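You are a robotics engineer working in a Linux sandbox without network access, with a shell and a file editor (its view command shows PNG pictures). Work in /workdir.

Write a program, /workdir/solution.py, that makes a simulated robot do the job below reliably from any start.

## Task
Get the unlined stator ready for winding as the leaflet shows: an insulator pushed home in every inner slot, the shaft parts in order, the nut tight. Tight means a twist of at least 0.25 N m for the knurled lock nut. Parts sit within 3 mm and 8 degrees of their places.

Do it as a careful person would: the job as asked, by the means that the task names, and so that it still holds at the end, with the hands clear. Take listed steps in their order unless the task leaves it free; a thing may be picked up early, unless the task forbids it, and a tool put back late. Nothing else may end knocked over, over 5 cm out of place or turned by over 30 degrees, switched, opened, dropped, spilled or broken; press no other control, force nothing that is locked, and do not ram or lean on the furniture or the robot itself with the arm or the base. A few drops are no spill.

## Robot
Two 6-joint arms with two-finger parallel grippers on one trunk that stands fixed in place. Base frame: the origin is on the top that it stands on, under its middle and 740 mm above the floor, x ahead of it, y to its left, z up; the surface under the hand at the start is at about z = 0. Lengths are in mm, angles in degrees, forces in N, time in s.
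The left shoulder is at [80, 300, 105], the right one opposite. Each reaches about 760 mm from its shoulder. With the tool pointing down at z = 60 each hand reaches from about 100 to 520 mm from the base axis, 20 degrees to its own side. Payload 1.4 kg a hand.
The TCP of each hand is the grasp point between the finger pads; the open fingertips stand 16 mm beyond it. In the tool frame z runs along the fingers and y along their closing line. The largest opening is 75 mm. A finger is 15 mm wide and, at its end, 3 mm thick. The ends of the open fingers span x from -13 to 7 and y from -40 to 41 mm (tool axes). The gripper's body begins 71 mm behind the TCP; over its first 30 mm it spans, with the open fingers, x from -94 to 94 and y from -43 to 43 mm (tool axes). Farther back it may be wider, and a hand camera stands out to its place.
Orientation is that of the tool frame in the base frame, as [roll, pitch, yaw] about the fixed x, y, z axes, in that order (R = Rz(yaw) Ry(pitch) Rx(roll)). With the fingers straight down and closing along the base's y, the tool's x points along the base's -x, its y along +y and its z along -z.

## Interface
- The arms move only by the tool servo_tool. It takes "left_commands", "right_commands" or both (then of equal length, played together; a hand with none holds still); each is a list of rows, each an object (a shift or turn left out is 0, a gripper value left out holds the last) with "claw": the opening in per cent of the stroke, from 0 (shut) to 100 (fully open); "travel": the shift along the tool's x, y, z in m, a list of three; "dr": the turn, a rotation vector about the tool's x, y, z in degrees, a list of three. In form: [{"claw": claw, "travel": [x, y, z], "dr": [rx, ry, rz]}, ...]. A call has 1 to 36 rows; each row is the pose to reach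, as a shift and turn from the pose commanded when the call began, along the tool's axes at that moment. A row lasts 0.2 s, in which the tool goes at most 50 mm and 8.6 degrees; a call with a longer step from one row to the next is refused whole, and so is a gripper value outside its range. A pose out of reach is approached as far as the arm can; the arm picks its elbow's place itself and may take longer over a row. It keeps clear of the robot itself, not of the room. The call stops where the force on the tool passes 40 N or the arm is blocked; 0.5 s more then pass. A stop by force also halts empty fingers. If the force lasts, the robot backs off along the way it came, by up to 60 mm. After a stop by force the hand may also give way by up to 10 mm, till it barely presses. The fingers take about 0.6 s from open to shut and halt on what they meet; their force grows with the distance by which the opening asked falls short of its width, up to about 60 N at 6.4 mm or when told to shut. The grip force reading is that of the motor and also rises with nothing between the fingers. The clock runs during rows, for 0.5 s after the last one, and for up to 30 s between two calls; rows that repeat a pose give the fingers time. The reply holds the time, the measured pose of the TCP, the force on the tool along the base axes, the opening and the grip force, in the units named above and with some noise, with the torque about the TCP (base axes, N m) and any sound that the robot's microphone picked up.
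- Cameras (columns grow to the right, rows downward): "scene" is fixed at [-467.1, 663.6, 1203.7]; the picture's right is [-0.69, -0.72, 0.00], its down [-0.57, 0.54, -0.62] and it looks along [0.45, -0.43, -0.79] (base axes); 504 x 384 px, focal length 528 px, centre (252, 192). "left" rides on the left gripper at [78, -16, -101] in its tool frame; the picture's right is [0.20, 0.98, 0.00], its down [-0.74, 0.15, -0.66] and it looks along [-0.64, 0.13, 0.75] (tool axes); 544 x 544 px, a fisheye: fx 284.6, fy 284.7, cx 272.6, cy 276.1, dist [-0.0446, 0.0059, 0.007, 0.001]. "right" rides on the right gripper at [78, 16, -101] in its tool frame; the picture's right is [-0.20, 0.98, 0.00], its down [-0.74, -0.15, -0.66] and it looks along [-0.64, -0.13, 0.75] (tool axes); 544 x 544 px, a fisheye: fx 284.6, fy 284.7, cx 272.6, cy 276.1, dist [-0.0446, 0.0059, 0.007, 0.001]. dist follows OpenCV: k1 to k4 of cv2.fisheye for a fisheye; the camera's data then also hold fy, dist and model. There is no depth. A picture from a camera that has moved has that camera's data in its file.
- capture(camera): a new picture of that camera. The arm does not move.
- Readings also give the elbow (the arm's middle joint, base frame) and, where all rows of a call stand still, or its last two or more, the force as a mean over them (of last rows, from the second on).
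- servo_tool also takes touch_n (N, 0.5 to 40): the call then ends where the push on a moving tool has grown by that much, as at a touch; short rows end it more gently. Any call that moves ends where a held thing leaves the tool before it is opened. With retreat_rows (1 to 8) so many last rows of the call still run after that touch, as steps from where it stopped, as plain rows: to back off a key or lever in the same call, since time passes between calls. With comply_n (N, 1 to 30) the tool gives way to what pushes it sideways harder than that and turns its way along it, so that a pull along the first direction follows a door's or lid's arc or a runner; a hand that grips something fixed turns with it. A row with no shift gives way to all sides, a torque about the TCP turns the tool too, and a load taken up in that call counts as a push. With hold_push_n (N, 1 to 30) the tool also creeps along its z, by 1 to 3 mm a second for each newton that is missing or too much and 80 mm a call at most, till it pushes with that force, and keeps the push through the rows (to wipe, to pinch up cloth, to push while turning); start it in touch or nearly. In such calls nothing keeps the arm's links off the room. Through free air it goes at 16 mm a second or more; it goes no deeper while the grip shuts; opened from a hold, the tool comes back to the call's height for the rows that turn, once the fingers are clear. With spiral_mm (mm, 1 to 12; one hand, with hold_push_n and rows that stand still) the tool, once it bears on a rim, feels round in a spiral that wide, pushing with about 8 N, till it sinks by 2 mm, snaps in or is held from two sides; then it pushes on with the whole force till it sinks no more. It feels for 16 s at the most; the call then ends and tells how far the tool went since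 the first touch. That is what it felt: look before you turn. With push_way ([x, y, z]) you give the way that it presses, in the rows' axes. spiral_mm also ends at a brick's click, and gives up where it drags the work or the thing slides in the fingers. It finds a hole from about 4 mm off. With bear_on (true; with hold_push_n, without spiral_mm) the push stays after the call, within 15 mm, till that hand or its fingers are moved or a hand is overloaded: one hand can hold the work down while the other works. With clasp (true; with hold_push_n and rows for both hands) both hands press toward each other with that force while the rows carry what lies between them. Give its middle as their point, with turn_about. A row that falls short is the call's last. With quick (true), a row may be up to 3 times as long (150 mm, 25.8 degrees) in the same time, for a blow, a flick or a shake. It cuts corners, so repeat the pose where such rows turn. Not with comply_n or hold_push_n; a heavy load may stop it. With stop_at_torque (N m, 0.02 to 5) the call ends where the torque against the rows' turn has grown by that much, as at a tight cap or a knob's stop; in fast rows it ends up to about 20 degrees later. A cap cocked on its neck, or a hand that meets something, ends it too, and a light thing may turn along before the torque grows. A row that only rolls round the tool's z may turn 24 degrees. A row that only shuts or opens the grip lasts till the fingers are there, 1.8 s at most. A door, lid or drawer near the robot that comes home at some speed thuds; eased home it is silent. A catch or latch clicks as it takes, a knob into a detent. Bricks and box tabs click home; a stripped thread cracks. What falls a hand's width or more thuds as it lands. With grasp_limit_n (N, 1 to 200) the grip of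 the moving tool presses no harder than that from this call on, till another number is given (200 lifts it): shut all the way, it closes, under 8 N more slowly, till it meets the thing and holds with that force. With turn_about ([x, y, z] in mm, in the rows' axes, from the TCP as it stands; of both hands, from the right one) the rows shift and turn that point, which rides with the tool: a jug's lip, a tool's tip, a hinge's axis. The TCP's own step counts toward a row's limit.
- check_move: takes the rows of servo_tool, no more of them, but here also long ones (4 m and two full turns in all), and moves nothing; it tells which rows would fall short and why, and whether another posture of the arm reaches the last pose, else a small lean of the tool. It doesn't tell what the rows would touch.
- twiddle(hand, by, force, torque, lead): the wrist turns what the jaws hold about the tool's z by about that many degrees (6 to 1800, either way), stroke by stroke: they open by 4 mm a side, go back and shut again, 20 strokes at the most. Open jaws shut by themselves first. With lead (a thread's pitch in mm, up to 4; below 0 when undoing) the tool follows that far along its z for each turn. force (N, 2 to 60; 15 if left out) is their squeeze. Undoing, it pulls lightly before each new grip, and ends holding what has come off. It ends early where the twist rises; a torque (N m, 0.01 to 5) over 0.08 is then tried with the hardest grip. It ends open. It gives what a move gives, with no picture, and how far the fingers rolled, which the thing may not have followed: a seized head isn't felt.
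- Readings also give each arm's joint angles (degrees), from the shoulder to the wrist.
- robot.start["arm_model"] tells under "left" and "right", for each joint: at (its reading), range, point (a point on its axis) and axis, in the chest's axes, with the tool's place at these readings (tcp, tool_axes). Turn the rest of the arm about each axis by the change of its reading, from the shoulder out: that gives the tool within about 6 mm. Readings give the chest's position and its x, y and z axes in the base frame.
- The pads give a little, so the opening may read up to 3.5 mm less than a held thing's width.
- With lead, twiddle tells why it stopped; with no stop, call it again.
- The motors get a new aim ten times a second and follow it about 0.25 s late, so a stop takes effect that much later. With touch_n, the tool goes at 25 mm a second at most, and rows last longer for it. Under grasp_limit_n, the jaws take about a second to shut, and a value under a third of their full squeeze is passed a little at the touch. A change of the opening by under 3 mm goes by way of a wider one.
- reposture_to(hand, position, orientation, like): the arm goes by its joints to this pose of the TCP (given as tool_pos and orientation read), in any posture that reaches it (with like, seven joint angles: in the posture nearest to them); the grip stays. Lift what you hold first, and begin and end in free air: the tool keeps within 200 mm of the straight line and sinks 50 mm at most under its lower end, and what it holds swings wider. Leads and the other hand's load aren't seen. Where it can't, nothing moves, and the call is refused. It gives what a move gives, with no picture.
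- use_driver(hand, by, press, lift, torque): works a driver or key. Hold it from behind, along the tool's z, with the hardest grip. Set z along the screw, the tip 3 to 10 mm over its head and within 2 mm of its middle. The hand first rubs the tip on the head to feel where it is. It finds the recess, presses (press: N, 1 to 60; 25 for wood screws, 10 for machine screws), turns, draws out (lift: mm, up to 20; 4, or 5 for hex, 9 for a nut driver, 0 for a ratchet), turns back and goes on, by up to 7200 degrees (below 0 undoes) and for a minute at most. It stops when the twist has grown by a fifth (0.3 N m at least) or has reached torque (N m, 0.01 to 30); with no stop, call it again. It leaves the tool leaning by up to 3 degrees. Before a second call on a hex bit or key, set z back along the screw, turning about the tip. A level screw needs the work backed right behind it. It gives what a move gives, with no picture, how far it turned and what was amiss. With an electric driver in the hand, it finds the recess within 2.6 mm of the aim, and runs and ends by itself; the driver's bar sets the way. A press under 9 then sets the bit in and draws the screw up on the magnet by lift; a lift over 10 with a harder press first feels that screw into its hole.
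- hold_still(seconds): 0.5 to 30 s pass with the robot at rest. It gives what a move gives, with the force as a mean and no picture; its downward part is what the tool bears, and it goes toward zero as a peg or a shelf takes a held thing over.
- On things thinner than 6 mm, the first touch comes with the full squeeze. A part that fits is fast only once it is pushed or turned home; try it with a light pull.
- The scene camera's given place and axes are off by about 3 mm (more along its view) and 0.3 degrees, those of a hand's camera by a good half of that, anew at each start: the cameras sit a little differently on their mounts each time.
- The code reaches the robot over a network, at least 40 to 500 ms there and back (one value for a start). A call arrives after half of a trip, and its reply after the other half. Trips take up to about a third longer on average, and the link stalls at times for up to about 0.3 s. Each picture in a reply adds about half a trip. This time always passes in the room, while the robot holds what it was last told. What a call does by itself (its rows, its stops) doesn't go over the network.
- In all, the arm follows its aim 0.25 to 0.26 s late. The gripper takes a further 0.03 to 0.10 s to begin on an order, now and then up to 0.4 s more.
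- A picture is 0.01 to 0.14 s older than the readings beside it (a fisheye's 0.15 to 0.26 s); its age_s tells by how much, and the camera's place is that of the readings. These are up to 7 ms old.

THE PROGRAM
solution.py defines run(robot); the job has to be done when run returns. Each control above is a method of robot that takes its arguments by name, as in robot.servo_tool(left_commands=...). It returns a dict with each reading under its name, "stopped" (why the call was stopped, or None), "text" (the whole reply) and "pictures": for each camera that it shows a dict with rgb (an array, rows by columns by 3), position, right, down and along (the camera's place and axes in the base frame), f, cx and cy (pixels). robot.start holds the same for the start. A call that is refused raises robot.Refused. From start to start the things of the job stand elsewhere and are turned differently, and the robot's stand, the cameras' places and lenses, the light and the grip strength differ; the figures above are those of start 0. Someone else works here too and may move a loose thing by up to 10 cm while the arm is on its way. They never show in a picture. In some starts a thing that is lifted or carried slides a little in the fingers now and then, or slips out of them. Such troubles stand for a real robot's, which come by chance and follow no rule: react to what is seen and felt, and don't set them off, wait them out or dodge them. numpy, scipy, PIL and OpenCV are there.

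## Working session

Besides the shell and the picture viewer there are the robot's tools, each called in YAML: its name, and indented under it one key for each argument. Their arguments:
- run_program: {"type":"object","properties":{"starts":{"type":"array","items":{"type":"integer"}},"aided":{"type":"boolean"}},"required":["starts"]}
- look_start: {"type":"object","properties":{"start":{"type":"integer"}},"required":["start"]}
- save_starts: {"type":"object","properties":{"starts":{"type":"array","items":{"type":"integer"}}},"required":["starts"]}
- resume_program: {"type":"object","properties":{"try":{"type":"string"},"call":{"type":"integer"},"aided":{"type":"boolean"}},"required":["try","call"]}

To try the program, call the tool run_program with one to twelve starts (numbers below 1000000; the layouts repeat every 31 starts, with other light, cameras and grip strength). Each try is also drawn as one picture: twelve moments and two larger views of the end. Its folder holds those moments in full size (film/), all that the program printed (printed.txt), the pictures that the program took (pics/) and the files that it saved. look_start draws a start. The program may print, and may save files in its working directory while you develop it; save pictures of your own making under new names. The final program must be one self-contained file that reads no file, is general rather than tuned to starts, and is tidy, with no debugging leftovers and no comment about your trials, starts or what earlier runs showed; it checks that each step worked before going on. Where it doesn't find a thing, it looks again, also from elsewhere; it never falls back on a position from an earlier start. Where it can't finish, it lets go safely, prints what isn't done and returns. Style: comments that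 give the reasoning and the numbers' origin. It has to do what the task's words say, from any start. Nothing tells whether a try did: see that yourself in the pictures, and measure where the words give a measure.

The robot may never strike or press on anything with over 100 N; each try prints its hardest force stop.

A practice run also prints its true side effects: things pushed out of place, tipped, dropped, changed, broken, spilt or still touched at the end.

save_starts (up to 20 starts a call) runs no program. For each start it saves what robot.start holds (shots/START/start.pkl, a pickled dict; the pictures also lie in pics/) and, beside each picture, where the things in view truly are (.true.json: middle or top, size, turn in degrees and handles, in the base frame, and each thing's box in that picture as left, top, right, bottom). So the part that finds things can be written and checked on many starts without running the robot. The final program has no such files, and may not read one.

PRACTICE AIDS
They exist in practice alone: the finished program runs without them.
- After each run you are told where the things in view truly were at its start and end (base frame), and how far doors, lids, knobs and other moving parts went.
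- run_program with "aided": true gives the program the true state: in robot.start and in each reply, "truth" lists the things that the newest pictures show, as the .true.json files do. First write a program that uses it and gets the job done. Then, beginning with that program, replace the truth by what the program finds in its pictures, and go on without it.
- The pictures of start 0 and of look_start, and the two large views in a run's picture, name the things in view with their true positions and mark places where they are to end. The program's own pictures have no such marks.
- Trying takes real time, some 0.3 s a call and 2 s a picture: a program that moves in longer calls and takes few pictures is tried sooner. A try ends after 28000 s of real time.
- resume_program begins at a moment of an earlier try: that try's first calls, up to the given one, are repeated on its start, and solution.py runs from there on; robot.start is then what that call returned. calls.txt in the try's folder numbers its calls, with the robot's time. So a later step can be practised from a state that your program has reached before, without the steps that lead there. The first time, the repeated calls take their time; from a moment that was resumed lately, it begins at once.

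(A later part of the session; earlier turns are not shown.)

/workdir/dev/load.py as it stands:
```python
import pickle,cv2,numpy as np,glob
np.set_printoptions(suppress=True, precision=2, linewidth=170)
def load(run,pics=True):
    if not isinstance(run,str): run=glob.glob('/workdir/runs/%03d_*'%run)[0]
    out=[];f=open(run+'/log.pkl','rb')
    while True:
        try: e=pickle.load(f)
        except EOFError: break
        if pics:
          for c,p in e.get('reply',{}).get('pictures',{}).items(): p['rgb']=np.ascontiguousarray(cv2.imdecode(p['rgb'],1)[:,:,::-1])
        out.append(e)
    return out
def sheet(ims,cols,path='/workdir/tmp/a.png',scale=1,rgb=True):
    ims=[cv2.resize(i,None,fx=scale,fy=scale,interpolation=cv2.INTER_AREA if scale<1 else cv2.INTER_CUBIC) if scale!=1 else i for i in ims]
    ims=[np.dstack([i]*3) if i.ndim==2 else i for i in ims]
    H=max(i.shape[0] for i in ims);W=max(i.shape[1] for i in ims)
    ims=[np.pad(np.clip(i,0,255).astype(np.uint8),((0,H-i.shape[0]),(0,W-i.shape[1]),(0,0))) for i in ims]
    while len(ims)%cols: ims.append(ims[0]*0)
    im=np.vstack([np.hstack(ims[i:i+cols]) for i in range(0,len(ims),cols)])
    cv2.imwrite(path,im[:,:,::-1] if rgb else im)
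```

```bash
cd /workdir && cat src/c_vision.py src/d_parts.py src/f_calibrate.py
```

```text
# ------------------------------------------------------------------ vision

class View:
    """A hand-camera picture, with the best estimate of where the camera stood."""

    def __init__(self, picture, arm, stance):
        self.rgb, self.arm, self.stance, self.opening = picture["rgb"], arm, stance, arm.opening
        self.focal = np.array([picture["f"], picture["fy"]])
        self.centre = np.array([picture["cx"], picture["cy"]])
        self.lens = picture["dist"]
        self.pose = stance.camera(arm.model)
        self.eyelets = None            # (indices, pixels) once the stator is found in it

    def bend(self, t):
        k, s = self.lens, t * t
        return 1 + s * (k[0] + s * (k[1] + s * (k[2] + s * k[3])))

    def pixels(self, points, pose=None):
        X = (pose or self.pose).into(points)
        r = np.hypot(X[..., 0], X[..., 1]) + 1e-9
        t = np.minimum(np.arctan2(r, X[..., 2]), 1.5)
        return X[..., :2] * (t * self.bend(t) / r)[..., None] * self.focal + self.centre

    def rays(self, pixels):
        x = (np.asarray(pixels, float) - self.centre) / self.focal
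        t = d = np.linalg.norm(x, axis=-1) + 1e-9
        for _ in range(6):
            t = d / self.bend(t)
        return np.concatenate([x * (np.sin(t) / d)[..., None], np.cos(t)[..., None]], -1) @ self.pose.R.T

    def ground(self, pixels, z):
        """Where these pixels' rays meet the level z."""
        d = self.rays(pixels)
        return self.pose.p + d * ((z - self.pose.p[2]) / np.minimum(d[..., 2], -1e-3))[..., None]

    def shows(self, points, margin=2.5):
        """Which points lie in the picture and are not hidden by the hand."""
        points, seat = np.asarray(points, float), self.arm.model.seat
        uv = self.pixels(points)
        in_tool = seat.out(self.pose.into(points.reshape(-1, 3)))
        hidden = fingers(round(self.opening)).hide(seat.p, in_tool, margin).reshape(points.shape[:-1])
        # The lens lights a circle of 300 px; the wrist fills the picture below row 400.
        return (np.linalg.norm(uv - self.centre, axis=-1) < 294) & (abs(uv - [272, 201]) < [269, 199]).all(-1) & ~hidden

    def sample(self, image, points):
        uv = self.pixels(points).astype(np.float32)
        flat = uv.reshape(-1, uv.shape[-2], 2) if uv.ndim > 1 else uv.reshape(1, 1, 2)
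        return cv2.remap(image, flat, None, cv2.INTER_LINEAR).reshape(uv.shape[:-1] + image.shape[2:])

    def patch(self, image, middle, half, step):
        """The level square round middle, as if seen from straight above (x across, y down)."""
        return self.sample(image, middle + grid(half, step))

    def whiteness(self):
        """Log of the weakest colour: high only on white things, and free of the exposure."""
        return np.log(self.rgb.min(2).astype(np.float32) + 20)


def grid(half, step):
    a = np.arange(-round(half / step), round(half / step) + 1) * step
    x, y = np.meshgrid(a, a)
    return np.stack([x, y, 0 * x], -1)


def summit(score):
    """The best score and its offset in cells from the middle; no offset if it is on the border."""
    i, j = np.unravel_index(score.argmax(), score.shape)
    if not (0 < i < score.shape[0] - 1 and 0 < j < score.shape[1] - 1):
        return float(score[i, j]), None
    return float(score[i, j]), np.array([j + vertex(*score[i, j - 1:j + 2]) - (score.shape[1] - 1) / 2,
                                         i + vertex(*score[i - 1:i + 2, j]) - (score.shape[0] - 1) / 2, 0])


def vertex(a, b, c):
    """Place of the top of the parabola through three evenly spaced values."""
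    return 0.5 * (c - a) / (2 * b - a - c + 1e-9)


def correlate(image, template, mask):
    """Normalised correlation under a mask, damped where the picture is nearly flat."""
    mask = (mask / mask.sum()).astype(np.float32)
    template = template - (template * mask).sum()
    kernel = (template * mask / math.sqrt((template ** 2 * mask).sum())).astype(np.float32)
    image = image - np.float32(image.mean())
    mean = cv2.matchTemplate(image, mask, cv2.TM_CCORR)
    spread = cv2.matchTemplate(image * image, mask, cv2.TM_CCORR) - mean ** 2
    return cv2.matchTemplate(image, kernel, cv2.TM_CCORR) / np.sqrt(np.maximum(spread, 0) + 0.05 ** 2)


def eyelet_score(image, step):
    r = np.linalg.norm(grid(8.0, step), axis=-1)
    return correlate(image, np.exp(-0.5 * ((r - EYELET_RADIUS) / 0.9) ** 2), (r > 2.7) & (r <= 8.0))


def fit_camera(view, stator, indices, pixels):
    """Move the view's pose so that the eyelets fall on their pixels; gives each one's miss."""
    start, points = view.pose, stator.out(EYELETS[indices])
    fit = least_squares(lambda x: (view.pixels(points, start.nudged(x)) - pixels).ravel(),
                        np.zeros(6), loss="cauchy", f_scale=0.3)
    view.pose = start.nudged(fit.x)
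    return np.linalg.norm(fit.fun.reshape(-1, 2), axis=1)


def lock_on_stator(view, stator, reaches=(5.0, 1.5)):
    """Fix the camera's pose from the eyelets, given a pose good to a few millimetres."""
    white, start, step = view.whiteness(), view.pose, 0.4
    for reach in reaches:
        indices, pixels = [], []
        for k, point in enumerate(stator.out(EYELETS)):
            score, offset = summit(eyelet_score(view.patch(white, point, 8.0 + reach, step), step))
            if score > 0.55 and offset is not None:
                indices.append(k)
                pixels.append(view.pixels(point + offset * step))
        if len(indices) < 6:
            view.pose = start
            return False
        indices, pixels = np.array(indices), np.array(pixels)
        good = fit_camera(view, stator, indices, pixels) < 0.5
    if good.sum() < max(6, 0.65 * len(good)):
        view.pose = start
        return False
    view.eyelets = indices[good], pixels[good]
    fit_camera(view, stator, *view.eyelets)
    return True


def search_stator(view, near=None):
    """Find the circle of 14 eyelets with no good prior. Gives the stator's pose as this view has it.

    If near is given, that pose is kept and the view's pose is fitted to it instead.
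    """
    step, half = 1.25, 250.0 if near is None else 150.0
    middle = view.ground([272, 130], EYELET_Z) if near is None else near.p + EYELET_Z * UP
    score = eyelet_score(view.patch(view.whiteness(), middle, half, step), step)
    rows, cols = np.nonzero((score > 0.55) & (score >= cv2.dilate(score, np.ones((9, 9)))))
    if len(rows) < 8:
        return None
    spots = middle[0] + 1j * middle[1] + (cols + 1j * rows - (len(score) - 1) / 2 * (1 + 1j)) * step
    centres = (middle + grid(half - 60, 4.0)).reshape(-1, 3) @ [1, 1j, 0]
    d = (spots[None] - centres[:, None]).astype(np.complex64)
    votes = (np.exp(-((abs(d) - EYELET_CIRCLE) / 9) ** 2 + 1j * SLOTS * np.angle(d))).sum(1)
    best = abs(votes).argmax()
    if abs(votes[best]) < 4.5:
        return None
    yaw = math.degrees(np.angle(votes[best])) / SLOTS
    if near is not None:
        yaw = heading(near.R[:, 0]) + wrap(yaw - heading(near.R[:, 0]), SLOT_STEP)
    stator = Pose([centres[best].real, centres[best].imag, 0], rot_z(yaw))
    # An arm that is not yet calibrated sees the circle as an ellipse, so match it affinely.
    model, guess = np.c_[EYELETS[:, :2], np.ones(SLOTS)], stator.out(EYELETS) @ [1, 1j, 0]
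    for reach in (10, 7, 4):
        gaps = abs(guess[:, None] - spots[None])
        indices = np.nonzero(gaps.min(1) < reach)[0]
        if len(indices) < 8:
            return None
        found = spots[gaps.argmin(1)[indices]]
        guess = model @ np.linalg.lstsq(model[indices], found, rcond=None)[0]
    pixels = view.pixels(np.c_[found.real, found.imag, np.full(len(found), EYELET_Z)])
    start = view.pose
    if near is not None:
        view.pose, stator = near * stator.inv() * view.pose, near
    fit_camera(view, stator, indices, pixels)
    if lock_on_stator(view, stator, (3.0, 1.5)) and len(view.eyelets[0]) >= 8 \
            and view.pose.apart(start)[1] < 12:
        return stator
    view.pose, view.eyelets = start, None
    return None


# ------------------------------------------------------- parts in pictures

def trace(view, pose, corners, count):
    """Points spread evenly round a convex body's outline, their outward normals in the picture,
    and a test for pixels that the body covers."""
    uv = view.pixels(pose.out(corners))
    loop = cv2.convexHull(uv.astype(np.float32), returnPoints=False)[:, 0]
    after = np.roll(loop, -1)
    sides = uv[after] - uv[loop]
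    lengths = np.linalg.norm(sides, axis=1) + 1e-9
    along = (np.arange(count) + 0.5) / count * lengths.sum()
    k = np.searchsorted(np.cumsum(lengths), along)
    share = 1 - (np.cumsum(lengths)[k] - along) / lengths[k]
    normals = sides[:, ::-1] * [1, -1] / lengths[:, None]

    def covers(pixels):
        return ((pixels[:, None] - uv[loop]) * normals).sum(2).max(1) < 0.3

    return corners[loop[k]] + share[:, None] * (corners[after[k]] - corners[loop[k]]), normals[k], covers


def outline(view, shape, pose):
    """The edges that a part shows in a view: points in its frame, and their normals in the picture."""
    traces, edges = [trace(view, pose, solid, 48) for solid in shape.solids], []
    for own in traces:
        shown = np.ones(48, bool)
        for other in traces:
            if other is not own:
                shown &= ~other[2](view.pixels(pose.out(own[0])))
        edges.append((own[0][shown], own[1][shown]))
    sight = pose.into(view.pose.p) - shape.middle
    if abs(sight[2]) > 0.35 * norm(sight):
        end = (shape.height if sight[2] > 0 else 0) * UP
        bore, normals, _ = trace(view, pose, shape.bore + end, 20 if shape is INSULATOR else 32)
        edges.append((bore, -normals))
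        if shape is not INSULATOR:
            edges.append(trace(view, pose, circle(shape.radius) + end, 32)[:2])
    return [np.concatenate(column) for column in zip(*edges)]


def open_outline(view, shape, pose, least=0.5):
    """The outline without what the hand or the picture's edge hides; None if too little is left."""
    points, normals = outline(view, shape, pose)
    shown = view.shows(pose.out(points))
    return (points[shown], normals[shown]) if shown.mean() > least else None


def slopes(image, blur):
    image = cv2.GaussianBlur(image, (0, 0), blur)
    return cv2.Sobel(image, -1, 1, 0) / 8, cv2.Sobel(image, -1, 0, 1) / 8


class Edges:
    """The edges in the piece of a picture round a point. A clear one counts for nearly 1.

    An insulator is whiter than all round it, so its edges have a known sign. The rings are shiny
    or dark, and any change of colour counts for them: their edge directions are kept as doubled angles.
    """

    def __init__(self, view, shape, point, blur, reach=20.0):
        scale = 1.25 * view.focal[0] / norm(point - view.pose.p)
        half = min(260, int(scale * (norm(np.ptp(shape.corners, axis=0)) / 2 + reach)) + 6)
        middle = np.clip(np.round(view.pixels(point)), 0, 543)
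        piece = np.log(cv2.getRectSubPix(view.rgb, (2 * half + 1,) * 2, tuple(middle)) + np.float32(12))
        self.corner, self.signed = middle - half, shape is INSULATOR
        knee = 0.1 / math.hypot(blur, 1.0)
        if self.signed:
            x, y = slopes(piece @ np.float32(shape.tint), blur)
            self.field = -np.dstack([x, y]) / np.sqrt(x * x + y * y + knee ** 2)[..., None]
        else:
            x, y = slopes(piece @ np.float32([[0.4, 1.2, -0.7], [0.4, -1.2, -0.7], [0.2, 0, 1.4]]), blur)
            power = (x * x + y * y).sum(2) + 1e-9
            self.field = (np.dstack([(x * x - y * y).sum(2), 2 * (x * y).sum(2)])
                          / np.sqrt(power * (power + knee ** 2))[..., None])

    def score(self, pixels, normals):
        """The mean match of each row of outline pixels."""
        field = cv2.remap(self.field, (pixels - self.corner).astype(np.float32), None, cv2.INTER_LINEAR)
        x, y = normals.T
        if not self.signed:
            x, y = x * x - y * y, 2 * x * y
        match = field[..., 0] * x + field[..., 1] * y
        return np.where(match > 0, match * np.sqrt(abs(match)), 0.3 * match).mean(1)


def refine(view, shape, pose, ways, pivot, steps=(1.5, 0.8, 0.8, 0.4, 0.4, 0.2, 0.1), cost=0.0, least=0.5):
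    """Slide and turn a pose along these ways (rows of shift and turn about the pivot) to fit best.

    Each unit gone along a way takes cost times its square off the match.
    """
    def moved(x):
        return Pose(pivot).nudged(x @ ways) * Pose(-pivot) * pose

    edges, gone = Edges(view, shape, pose.out(shape.middle), 0.8), np.zeros(len(ways))
    tries = np.array(list(itertools.product((0, -1, 1), repeat=len(ways))))
    for number, step in enumerate(steps):
        if number % 3 == 0:
            shown = open_outline(view, shape, moved(gone), least)
            if shown is None:
                return 0.0, pose
            origin, base = gone, view.pixels(moved(gone).out(shown[0]))
            drifts = np.array([view.pixels(moved(gone + e).out(shown[0])) - base for e in np.eye(len(ways))])
        options = gone + step * tries
        scores = edges.score(base + np.tensordot(options - origin, drifts, 1), shown[1])
        best = (scores - cost * (options ** 2).sum(1)).argmax()
        gone = options[best]
    return float(scores[best]), moved(gone)


def settle_on_floor(view, shape, pose):
    """Refine the place and the turn of a part that rests on something level."""
    ways = np.array([[1, 0, 0, 0, 0, 0], [0, 1, 0, 0, 0, 0], [0, 0, 0, 0, 0, 4.0]])
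    is_round = shape is not INSULATOR and pose.R[2, 2] > 0.9
    return refine(view, shape, pose, ways[:2] if is_round else ways, pose.out(shape.middle))


def best_match(view, shape, poses, reach):
    """Try these poses, each shifted level by up to reach. Gives the best one's match and pose."""
    edges, found = Edges(view, shape, poses[0].out(shape.middle), 1.2, reach + 8), []
    shifts = grid(reach, min(1.5, max(1.0, reach / 7))).reshape(-1, 3)
    for pose in poses:
        shown = open_outline(view, shape, pose)
        if shown is not None:
            middle = pose.out(shape.middle)
            slides = view.pixels(middle + shifts) - view.pixels(middle)
            scores = edges.score(view.pixels(pose.out(shown[0]))[None] + slides[:, None], shown[1])
            found.append((scores.max(), pose.moved(shifts[scores.argmax()])))
    found.sort(key=lambda f: -f[0])
    return max([settle_on_floor(view, shape, pose) for score, pose in found[:4] if score > 0.8 * found[0][0]],
               key=lambda f: f[0], default=(0.0, poses[0]))


def rest_poses(view, shape, pixel, floor, rests):
    """The ways in which a part whose middle shows at this pixel may rest on that floor."""
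    poses = []
    for R in rests:
        height = shape.resting(R, shape.middle, floor).out(shape.middle)[2]
        span = 360 if shape is INSULATOR else 180 if R[2, 2] < 0.9 else 1
        poses += [shape.resting(rot_z(yaw) @ R, view.ground(pixel, height), floor) for yaw in range(0, span, 15)]
    return poses


# ------------------------------------------------------------- calibration

def stator_frame(x):
    return Pose([x[0], x[1], 0.0], rot_z(x[2]))


def pose_miss(a, b):
    return np.r_[a.p - b.p, to_rotvec(a.R @ b.R.T)]


class Sighting:
    """A view's camera pose in the stator's frame, and how far that is to be trusted."""

    def __init__(self, view, stator):
        self.arm, self.stance, self.pose = view.arm, view.stance, stator.inv() * view.pose
        points = stator.out(EYELETS[view.eyelets[0]])
        slope = np.array([(view.pixels(points, view.pose.nudged(0.01 * e)) - view.pixels(points)).ravel()
                          for e in np.eye(6)]).T / 0.01
        # An eyelet is found to about 0.12 px, and a joint is where its model says to 0.08 degrees.
        _, joints, axes = chain(self.stance.side, self.stance.q)
        wobble = 0.08 * np.c_[np.radians(np.cross(axes, view.pose.p - joints)), axes]
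        spread = 0.12 ** 2 * np.linalg.inv(slope.T @ slope) + wobble.T @ wobble \
            + np.diag([0.2, 0.2, 0.2, 0.03, 0.03, 0.03]) ** 2
        self.weight = np.linalg.inv(np.linalg.cholesky(spread))


def calibrate(arms, stator, sightings):
    """Fit the arms' reading errors and the stator's place to all that the cameras saw."""
    def unpack(x):
        errors = USUAL_ERROR + ERROR_SPREAD * x[3:].reshape(len(arms), -1)
        return stator_frame(x), {arm: ArmModel(arm.side, e) for arm, e in zip(arms, errors)}

    def misses(x):
        frame, models = unpack(x)
        return np.concatenate([x[3:]] + [s.weight @ pose_miss(s.stance.camera(models[s.arm]), frame * s.pose)
                                         for s in sightings])

    x = np.concatenate([stator.p[:2], [heading(stator.R[:, 0])]]
                       + [(arm.model.errors - USUAL_ERROR) / ERROR_SPREAD for arm in arms])
    fit = least_squares(misses, x, loss="soft_l1", f_scale=2.0, ftol=1e-4)
    stator, models = unpack(fit.x)
    for arm in arms:
        arm.model = models[arm]
    return stator
```

```bash
cd /workdir && cat src/g_scene.py; cat tmp/p1.py; cat dev/off.py
```

```text
# ------------------------------------------------------------------- scene

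RACK_LENGTH, RACK_WIDTH, RACK_TOP, PEG_TOP = 248.0, 42.0, 12.0, 31.0
PEGS = block(np.arange(-3, 4) * 34.0, (0,), (RACK_TOP,))
LIKELY, SURE = 0.47, 0.65              # matches of an outline: chance gives up to 0.45, a true part mostly 0.7
MAP_STEP = 4.0
MAP = np.stack(np.meshgrid(np.arange(-20, 640, MAP_STEP), np.arange(-640, 880, MAP_STEP), [0.0], indexing="ij"), -1)[:, :, 0]
STATOR_BODY = Solids([np.r_[polar(r, np.arange(0, 360, 22.5)) + low * UP, polar(r, np.arange(0, 360, 22.5)) + high * UP]
                      for r, low, high in ((CORE_RADIUS + 2, CORE_BOTTOM, EYELET_Z), (SHAFT_RADIUS, CORE_TOP, SHAFT_TOP))])


def cell(points):
    """The indices of the map's cells under these points."""
    index = np.clip(np.round((points - MAP[0, 0])[..., :2] / MAP_STEP), 0, np.array(MAP.shape[:2]) - 1).astype(int)
    return index[..., 0], index[..., 1]


def patches(mask, least):
    """The connected pieces of a mask on the map, without all that is under least cells wide."""
    mask = cv2.morphologyEx(mask.astype(np.uint8), cv2.MORPH_CLOSE, np.ones((3, 3)))
    count, labels = cv2.connectedComponents(cv2.morphologyEx(mask, cv2.MORPH_OPEN, np.ones((least | 1,) * 2)))
    return [labels == k for k in range(1, count)]


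def column(radius, low, high, step=5.0):
    """Points on the wall and the top of an upright cylinder."""
    def rim(r):
        return polar(r, np.linspace(0, 360, int(6.3 * r / step) + 2)[1:])

    return np.concatenate([rim(radius) + z * UP for z in np.linspace(low, high, int((high - low) / step) + 2)]
                          + [rim(r) + high * UP for r in np.arange(radius - step, 0, -step)])


@functools.cache
def skin(shape):
    """Points on a part's surface, in its own frame."""
    if shape is INSULATOR:
        return np.concatenate([teardrop(7.4 if z >= BODY_LENGTH else 6.0)[::2] + z * UP for z in (0, 7, 14, 22, 27, 32)])
    return column(shape.radius, 0, shape.height)


# The camera mast between the arms, and the arms' round feet.
ROBOT_POINTS = np.concatenate([column(52, 0, 70, 9), column(36, 70, 110, 9), column(24, 110, 330, 9)]
                              + [column(42, 0, 60, 9) + shoulder(side) * [1, 1, 0] for side in (1, -1)])


STATOR_POINTS = np.concatenate([column(CORE_RADIUS, CORE_BOTTOM, CORE_TOP, 6), EYELETS + 2 * UP,
                                column(SHAFT_RADIUS, CORE_TOP, SHAFT_TOP, 4), column(72, 0, 16, 8)])
RACK_POINTS = block(np.linspace(-RACK_LENGTH, RACK_LENGTH, 50) / 2, np.linspace(-RACK_WIDTH, RACK_WIDTH, 9) / 2, (RACK_TOP,))
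PEG_POINTS = (PEGS[:, None] + block((-3, 0, 3), (-6, 0, 6), (10, PEG_TOP - RACK_TOP))).reshape(-1, 3)


class Thing:
    """A loose part, as it was last seen."""

    def __init__(self, shape, pose, floor):
        self.shape, self.pose, self.floor = shape, pose, floor
        self.failures = 0

    @property
    def middle(self):
        return self.pose.out(self.shape.middle)

    @property
    def upright(self):
        return self.pose.R[2, 2] > 0.9


class Scene:
    """What is known of the bench and the things on it."""

    def __init__(self, stator):
        self.stator, self.things = stator, []
        self.lined = set()                 # the slots that have their insulator
        self.stack = []                    # the parts that are on the shaft
        self.clear = self.behind = np.zeros(MAP.shape[:2], bool)       # bare bench; behind a board's front
        self.racks, self.boards = [], np.zeros((0, 3))
        self.mirages = []                  # places that looked like a part, and held none

    def slot(self, k):
        """The pose of an insulator whose foot is just at the mouth of slot k."""
        return self.stator * Pose([0, 0, 0], rot_z((k + 0.5) * SLOT_STEP)) * Pose([SLOT_CIRCLE, 0, CORE_TOP])

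    def seat(self, shape):
        """The pose of a shaft part in its place."""
        return self.stator.moved((CORE_TOP + sum(s.height for s in SHAFT_PARTS[:SHAFT_PARTS.index(shape)])) * UP)

    def fixtures(self):
        """Points on all that stays where it is."""
        return np.concatenate([ROBOT_POINTS, self.boards, self.stator.out(STATOR_POINTS)]
                              + [rack.out(RACK_POINTS) for rack in self.racks]
                              + [self.seat(shape).out(skin(shape)) for shape in self.stack])

    def obstacles(self, without=None):
        """Points on all that a hand has to keep clear of, but for this thing and its peg."""
        pegs = np.concatenate([rack.out(PEG_POINTS) for rack in self.racks] + [np.zeros((0, 3))])
        if without is not None:
            pegs = pegs[np.linalg.norm((pegs - without.middle)[:, :2], axis=1) > 15]
        cuff = skin(INSULATOR)[skin(INSULATOR)[:, 2] > 30] - BODY_LENGTH * UP
        return np.concatenate([self.fixtures(), pegs] + [self.slot(k).out(cuff) for k in self.lined]
                              + [t.pose.out(skin(t.shape)) for t in self.things if t is not without])

    def free_spots(self, without):
        """Bare places on the bench, well apart, where a part can be put down in between."""
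        bare = self.clear.copy()
        for thing in [without] + self.things:
            near = np.linalg.norm(MAP[..., :2] - thing.middle[:2], axis=-1) < thing.shape.radius + 16
            bare[near] = thing is without and thing.floor == 0
        bare[cell(self.obstacles(without))] = False
        room = MAP_STEP * cv2.distanceTransform(np.pad(bare, 1).astype(np.uint8), cv2.DIST_L2, 5)[1:-1, 1:-1]
        left, right = (np.linalg.norm((MAP - shoulder(side))[..., :2], axis=-1) for side in (1, -1))
        # An arm has most freedom about 290 mm from its shoulder, and a short carry is better.
        worth = np.minimum(room, 90) - 0.04 * np.linalg.norm(MAP - self.stator.p, axis=-1)
        spots = []
        for reach, count in ((np.maximum(left, right), 3), (left, 4), (right, 4)):
            score = np.where((room > without.shape.radius + 18) & (abs(reach - 290) < 160), worth - 0.25 * abs(reach - 290), -np.inf)
            for _ in range(count):
                for spot in spots:
                    score[np.linalg.norm(MAP - spot, axis=-1) < 60] = -np.inf
                if np.isfinite(score.max()):
                    spots.append(MAP[np.unravel_index(score.argmax(), score.shape)])
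        return spots

    def in_sight(self, view, points):
        """Which points a view shows, steeply enough to be of use, with neither hand nor stator in between."""
        points = np.asarray(points, float)
        ray = view.pose.p - points
        hidden = STATOR_BODY.hide(self.stator.into(view.pose.p), self.stator.into(points.reshape(-1, 3)), 1.0)
        return view.shows(points, 4.0) & (np.linalg.norm(ray, axis=-1) < 1.9 * ray[..., 2]) & ~hidden.reshape(ray.shape[:-1])

    def overhead(self, view, level):
        """The view's log colours on the map's cells at that level, and which cells it shows."""
        cells = MAP + level * UP
        coarse = self.in_sight(view, cells[1::3, 1::3]).astype(np.float32)
        shown = cv2.resize(coarse, cells.shape[1::-1], interpolation=cv2.INTER_LINEAR) > 0.8
        return np.log(view.sample(cv2.GaussianBlur(view.rgb, (0, 0), 1.2), cells) + np.float32(12)), shown

    def map_bench(self, views):
        """Tell bare bench, racks and standing boards apart by the median colour of all views."""
        x, y = MAP[..., 0], MAP[..., 1] - self.stator.p[1]
        mostly_bench = (abs(x - 250) < 160) & (abs(y) < 420) & (np.hypot(x - self.stator.p[0], y) > 110)
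        layers = []
        for view in views:
            colour, shown = self.overhead(view, 8.0)
            if (shown & mostly_bench).sum() > 500:
                layers.append(np.where(shown[..., None], colour - np.median(colour[shown & mostly_bench], 0), np.inf))
        layers = np.sort(layers, 0)
        count = np.isfinite(layers[..., :1]).sum(0)
        seen = count[..., 0] > 0
        red, green, blue = np.moveaxis(np.where(count > 0, np.take_along_axis(layers, count[None] // 2 % len(layers), 0)[0], 0), -1, 0)
        greenness, warmth = cv2.blur(green - (red + blue) / 2, (2, 2)), red - blue
        self.clear = seen & (abs(greenness) < 0.045) & (abs(warmth) < 0.2) & (abs(green) < 0.45)

        # Insulators may hide a piece of a rack, so its full length is slid along what shows of it.
        self.racks, wood = [], np.clip(warmth, 0, 0.2) * (abs(greenness + 0.1) < 0.085)
        along = block(np.arange(-RACK_LENGTH / 2, RACK_LENGTH / 2 + 1, 2), (-14, 0, 14), (0,))
        for patch in sorted(patches((wood > 0.15) & (green > -0.4), 6), key=lambda patch: -patch.sum()):
            middle, sides, turn = cv2.minAreaRect(MAP[patch][:, :2].astype(np.float32))
            if max(sides) > 80 and min(sides) < 70 and abs(middle[1] - self.stator.p[1]) < 560:
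                piece = Pose([*middle, 0], rot_z(turn + 90 * (sides[1] > sides[0])))
                rack = max((piece * Pose([shift, 0, 0]) for shift in range(-90, 91, 2)),
                           key=lambda rack: wood[cell(rack.out(along))].sum())
                if wood[cell(rack.out(along))].mean() > 0.13 and all(norm(rack.p - r.p) > 100 for r in self.racks):
                    self.racks.append(rack)

        # The leaflet leans back by 25 degrees from its front edge and is 200 mm tall; take it as steeper.
        standing = sum(patches(seen & (greenness < -0.04) & (x > 350), 14), np.zeros(x.shape, np.uint8))
        self.behind = np.cumsum(standing, 0) > 0
        wider = cv2.dilate(standing, np.ones((1, 7)))
        fronts = [MAP[wider[:, j].argmax(), j] for j in np.nonzero(wider.any(0))[0][::2]]
        self.boards = (np.reshape(fronts, (-1, 1, 3)) + np.outer(np.arange(0, 216, 8.0), [0.33, 0, 1])).reshape(-1, 3)

    # ---- finding the loose parts

    def missing(self, shape):
        placed = len(self.lined) if shape is INSULATOR else int(shape in self.stack)
        return (SLOTS if shape is INSULATOR else 1) - placed - sum(t.shape is shape for t in self.things)

    def floors_near(self, shape, point):
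        """The levels on which a part seen near this point may rest."""
        floors = {0.0}
        if any((abs(rack.into(point)[:2]) < [RACK_LENGTH / 2 + 10, RACK_WIDTH / 2 + 10]).all() for rack in self.racks):
            floors.add(RACK_TOP)
        if shape is INSULATOR:
            floors |= {t.floor + t.shape.height for t in self.things
                       if t.shape.radius > 20 and norm((t.middle - point)[:2]) < t.shape.radius + 12}
        return floors

    def taken(self, shape, point):
        """Whether a part can't be here, as something known is."""
        for thing in self.things:
            reach = 14.0 if thing.shape is INSULATOR else thing.shape.radius + 4
            rides = shape is INSULATOR and thing.shape.radius > 20 and point[2] > thing.shape.height + 5
            if norm((thing.middle - point)[:2]) < reach and not rides:
                return True
        return norm((point - self.stator.p)[:2]) < 72 or any(kind is shape and norm((place - point)[:2]) < 12 for kind, place in self.mirages)

    def spots(self, shape, layers):
        """Points where, in most of the views, something stands out as this part would; strongest first."""
        size, found = (7.0 if shape is INSULATOR else 0.6 * shape.radius) / MAP_STEP, []
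        for level, pictures in layers.items():
            total, count = 0.0, 0.0
            for colour, shown in pictures:
                weight = shown.astype(np.float32)
                tint = colour @ np.float32(shape.tint) * weight
                near, wide = (cv2.GaussianBlur(tint, (0, 0), s) / (cv2.GaussianBlur(weight, (0, 0), s) + 1e-3)
                              for s in (0.8 * size, 2.5 * size))
                total, count = total + np.clip((near - wide) / shape.contrast, -0.3, 0.8) * weight, count + weight
            lift = total / (count + 0.3)
            peaks = (lift > 0.12) & (lift >= cv2.dilate(lift, np.ones((int(size) * 2 + 3,) * 2)))
            found += zip(lift[peaks], MAP[peaks] + level * UP)
        spots = []
        for _, point in sorted(found, key=lambda f: -f[0]):
            reach = [norm((point - shoulder(side))[:2]) for side in (1, -1)]
            if not self.behind[cell(point)] and 50 < min(reach) < 600 and norm(point[:2]) > 55 and abs(point[1] - self.stator.p[1]) < 620 \
                    and all(norm((point - other)[:2]) > 12 for other in spots):
                spots.append(point)
        return spots

    def best_views(self, views, point, count):
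        """The views that show the surroundings of this point largest and most steeply."""
        around = point + block((-12, 12), (-12, 12), (0,))
        views = [view for view in views if self.in_sight(view, around).all()]
        return sorted(views, key=lambda view: norm(view.pose.p - point) ** 2 / (view.pose.p - point)[2])[:count]

    def weigh(self, shape, pose, floor, views):
        """How well the best of these views bear out a part in this pose, and the part as they have it."""
        fits = sorted((best_match(view, shape, [pose], 2.5) for view in views), key=lambda f: -f[0])[:4]
        return np.mean([f[0] for f in fits]), Thing(shape, Pose(np.mean([f[1].p for f in fits], 0), fits[0][1].R), floor)

    def identify(self, shape, point, views):
        """The part that best explains what the views show near this point, and how well."""
        views, found = self.best_views(views, point, 6), [(0.0, None)]
        for floor, view in itertools.product(self.floors_near(shape, point), views[:2]):
            match, pose = best_match(view, shape, rest_poses(view, shape, view.pixels(point), floor, shape.rests), 14)
            if match > 0.35:
                found.append(self.weigh(shape, pose, floor, views))
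        return max(found, key=lambda f: f[0])

    def on_pegs(self, views):
        """In a row on a rack the insulators run together in a picture, so each peg is tried by itself."""
        found = []
        for rack in self.racks:
            for peg in rack.out(PEGS):
                near = self.best_views(views, peg + 16 * UP, 6)
                poses = [INSULATOR.resting(rack.R @ rot_z(turn), peg, RACK_TOP) for turn in (90, -90)]
                if near and not self.taken(INSULATOR, peg):
                    found += [self.weigh(INSULATOR, best_match(view, INSULATOR, [pose], 6)[1], RACK_TOP, near)
                              for view in near[:2] for pose in poses]
        return found

    def search(self, views):
        """Look in these views for the parts that are not accounted for."""
        layers = {level: [self.overhead(view, level) for view in views] for level in (10.0, 26.0)}
        for shape in SHAFT_PARTS + [INSULATOR]:
            wanted = self.missing(shape)
            if wanted <= 0:
                continue
            found = self.on_pegs(views) if shape is INSULATOR else []
            self.admit(found, SURE)
            for point in self.spots(shape, layers)[:3 * wanted + 10]:
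                if self.missing(shape) > 0 and not self.taken(shape, point):
                    found.append(self.identify(shape, point, views))
                    self.admit(found[-1:], SURE)
            self.admit(found, LIKELY)
            self.debug = getattr(self, 'debug', {}); self.debug[shape.name] = found  #DBG

    def admit(self, found, least):
        for match, thing in sorted(found, key=lambda f: -f[0]):
            if match > least and self.missing(thing.shape) > 0 and not self.taken(thing.shape, thing.middle):
                thing.match = match  #DBG
                self.things.append(thing)


exec(open('dev/off.py').read())
def dry(arms,sc,verbose=True):
    pl=Planner(sc,arms);last=arms[0];t0=time.time();log=[]
    for a in arms: a.q=PARK.copy()
    for shape in [INSULATOR]+SHAFT_PARTS:
        for n in range(40):
            if not any(t.shape is shape for t in sc.things): break
            st=pl.next_step(shape,last)
            if st is None: log.append('STUCK %s %s'%(shape.name,[(t.middle.round(),t.upright) for t in sc.things if t.shape is shape]));sc.things=[t for t in sc.things if t.shape is not shape];break
            a=last=st.arm;th=st.thing;cloud=sc.obstacles(th)
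            c,tool=pl.on_bench((a,st.grasp),shape,th.pose,th.floor,cloud)
            a.opening=st.grasp.opening;up=raised(a,tool,45);r=route(a,up,sc.obstacles()) if up is not None else None
            flag='' if r else ' NOROUTE1'
            a.q=a.reading_for(a.solve(tool.moved(pl.way_out(shape,th.pose,th.floor))));a.opening=st.grasp.width
            sc.things.remove(th)
            load=Solids([st.grasp.tool.into(block(*zip(shape.corners.min(0),shape.corners.max(0))))])
            if isinstance(st.target,Pose):
                g=raised(a,pl.on_bench((a,st.grasp),shape,st.target,0,cloud)[1],30);tg='bench(%d,%d,%s)'%(*st.target.p[:2],'up' if st.target.R[2,2]>.9 else 'lying')
            elif st.target is None:
                cs=pl.on_shaft(a,st.grasp.tool,shape,np.arange(14)*SLOT_STEP);k=min(cs,key=cs.get);g=a.solve(sc.stator*Pose(184*UP,rot_z(k))*st.grasp.tool);tg='shaft[%d]'%len(cs)
            else: g=a.solve(sc.slot(st.target).moved(HOVER*UP)*st.grasp.tool);tg='s%d'%st.target
            r=route(a,g,sc.obstacles(),load);flag+='' if r else ' NOROUTE2'
            a.q=a.reading_for(g)
            if isinstance(st.target,Pose): sc.things.append(Thing(shape,st.target,0.0))
            elif st.target is None: sc.stack.append(shape)
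            else: sc.lined.add(st.target)
            R=st.grasp.tool.R
            log.append('%s%s%d/%d>%s c%.1f%s'%(shape.name[0],a.name[0].upper(),heading(-R[:,0]),round(math.degrees(math.acos(-R[2,2]))),tg,c,flag))
    print('  %.0fs'%(time.time()-t0),len(log),' | '.join(log))
if __name__=='__main__':
  for run in RUNS[int(sys.argv[1])::2]:
    arms,stator,views,truth=rebuild(run);print(run[-7:]);dry(arms,scene_of(run,stator))
import glob, time, sys, os
for f in sorted(glob.glob('/workdir/src/*.py')) + ['/workdir/dev/load.py']: exec(compile(open(f).read(), f, 'exec'))
class FakeRobot:
    class Refused(Exception): pass
def rebuild(run, cal=True):
    L = load(run); rb = FakeRobot(); rb.start = L[0]['reply']
    arms = [Arm(rb, 'left'), Arm(rb, 'right')]; by = {a.name: a for a in arms}
    views = []; truth = {}
    for i, e in enumerate(L):
        for t in e.get('reply', {}).get('truth', []): truth[(t['name'], tuple(t['centre']))] = t
        if e['call'] == 'note' and 'stance' in e:
            n, q, way = e['stance']; a = by[n]
            v = View(L[i - 1]['reply']['pictures'][n], a, Stance(a.side, q, way)); v.truth = L[i - 1]['reply'].get('truth'); views.append(v)
    f = run + '/cal2.pkl'
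    if not os.path.exists(f):
        stator = None; S = []
        for v in views:
            st = search_stator(v, stator)
            if st is not None: stator = st; S.append(Sighting(v, stator))
        stator = calibrate(arms, stator, S)
        pickle.dump(([a.model.errors for a in arms], stator.p, stator.R), open(f, 'wb'))
    E, p, R = pickle.load(open(f, 'rb'))
    for a, e in zip(arms, E): a.model = ArmModel(a.side, e)
    for v in views: v.pose = v.stance.camera(v.arm.model)
    return arms, Pose(p, R), views, list(truth.values())
RUNS = sorted(glob.glob('/workdir/runs/015_start*') + glob.glob('/workdir/runs/016_start*') + glob.glob('/workdir/runs/017_start*') + glob.glob('/workdir/runs/018_start*'), key=lambda r: int(r.split('start')[1]))
KIND = {'slot i': INSULATOR, 'red hu': GUARD, 'brass ': SPACER, 'green ': PLATE, 'black ': COLLAR, 'knurle': NUT}
def kind(t): return KIND.get(t['name'][:6]) if t['size'][2] < 50 else None
def overlay(v, shape, pose, half=40, k=3, color=(255, 0, 255), base=None):
    u = np.round(v.pixels(pose.out(shape.middle))) if base is None else base
    im = cv2.resize(cv2.getRectSubPix(v.rgb, (2 * half + 1,) * 2, tuple(map(float, np.clip(u, 0, 543)))), None, fx=k, fy=k, interpolation=cv2.INTER_CUBIC)
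    P, N = outline(v, shape, pose); ok = v.shows(pose.out(P))
    for p, o in zip((v.pixels(pose.out(P)) - u + half + 0.5) * k - 0.5, ok): cv2.circle(im, tuple(np.round(p).astype(int)), 1 if k > 2 else 0, color if o else (255, 255, 0), -1)
    return im
def put(im, s): cv2.putText(im, s, (2, 12), 0, 0.42, (255, 255, 0)); return im
def scene_of(run, stator):
    k, P, clear, racks, boards, behind = pickle.load(open(run + '/scene.pkl', 'rb'))
    sc = Scene(stator); sc.clear, sc.behind, sc.boards = clear, behind, boards; sc.racks = [Pose(*r) for r in racks]
    sc.things = [Thing((SHAFT_PARTS + [INSULATOR])[i], Pose(p, R), f) for i, (p, R, f) in zip(k, P)]
    return sc
def gname(shape, g):
    R = g.tool.R; return 'g%d(yaw %d lean %d)' % (grasps(shape).index(g), heading(-R[:, 0]), math.degrees(math.acos(-R[2, 2])))
```

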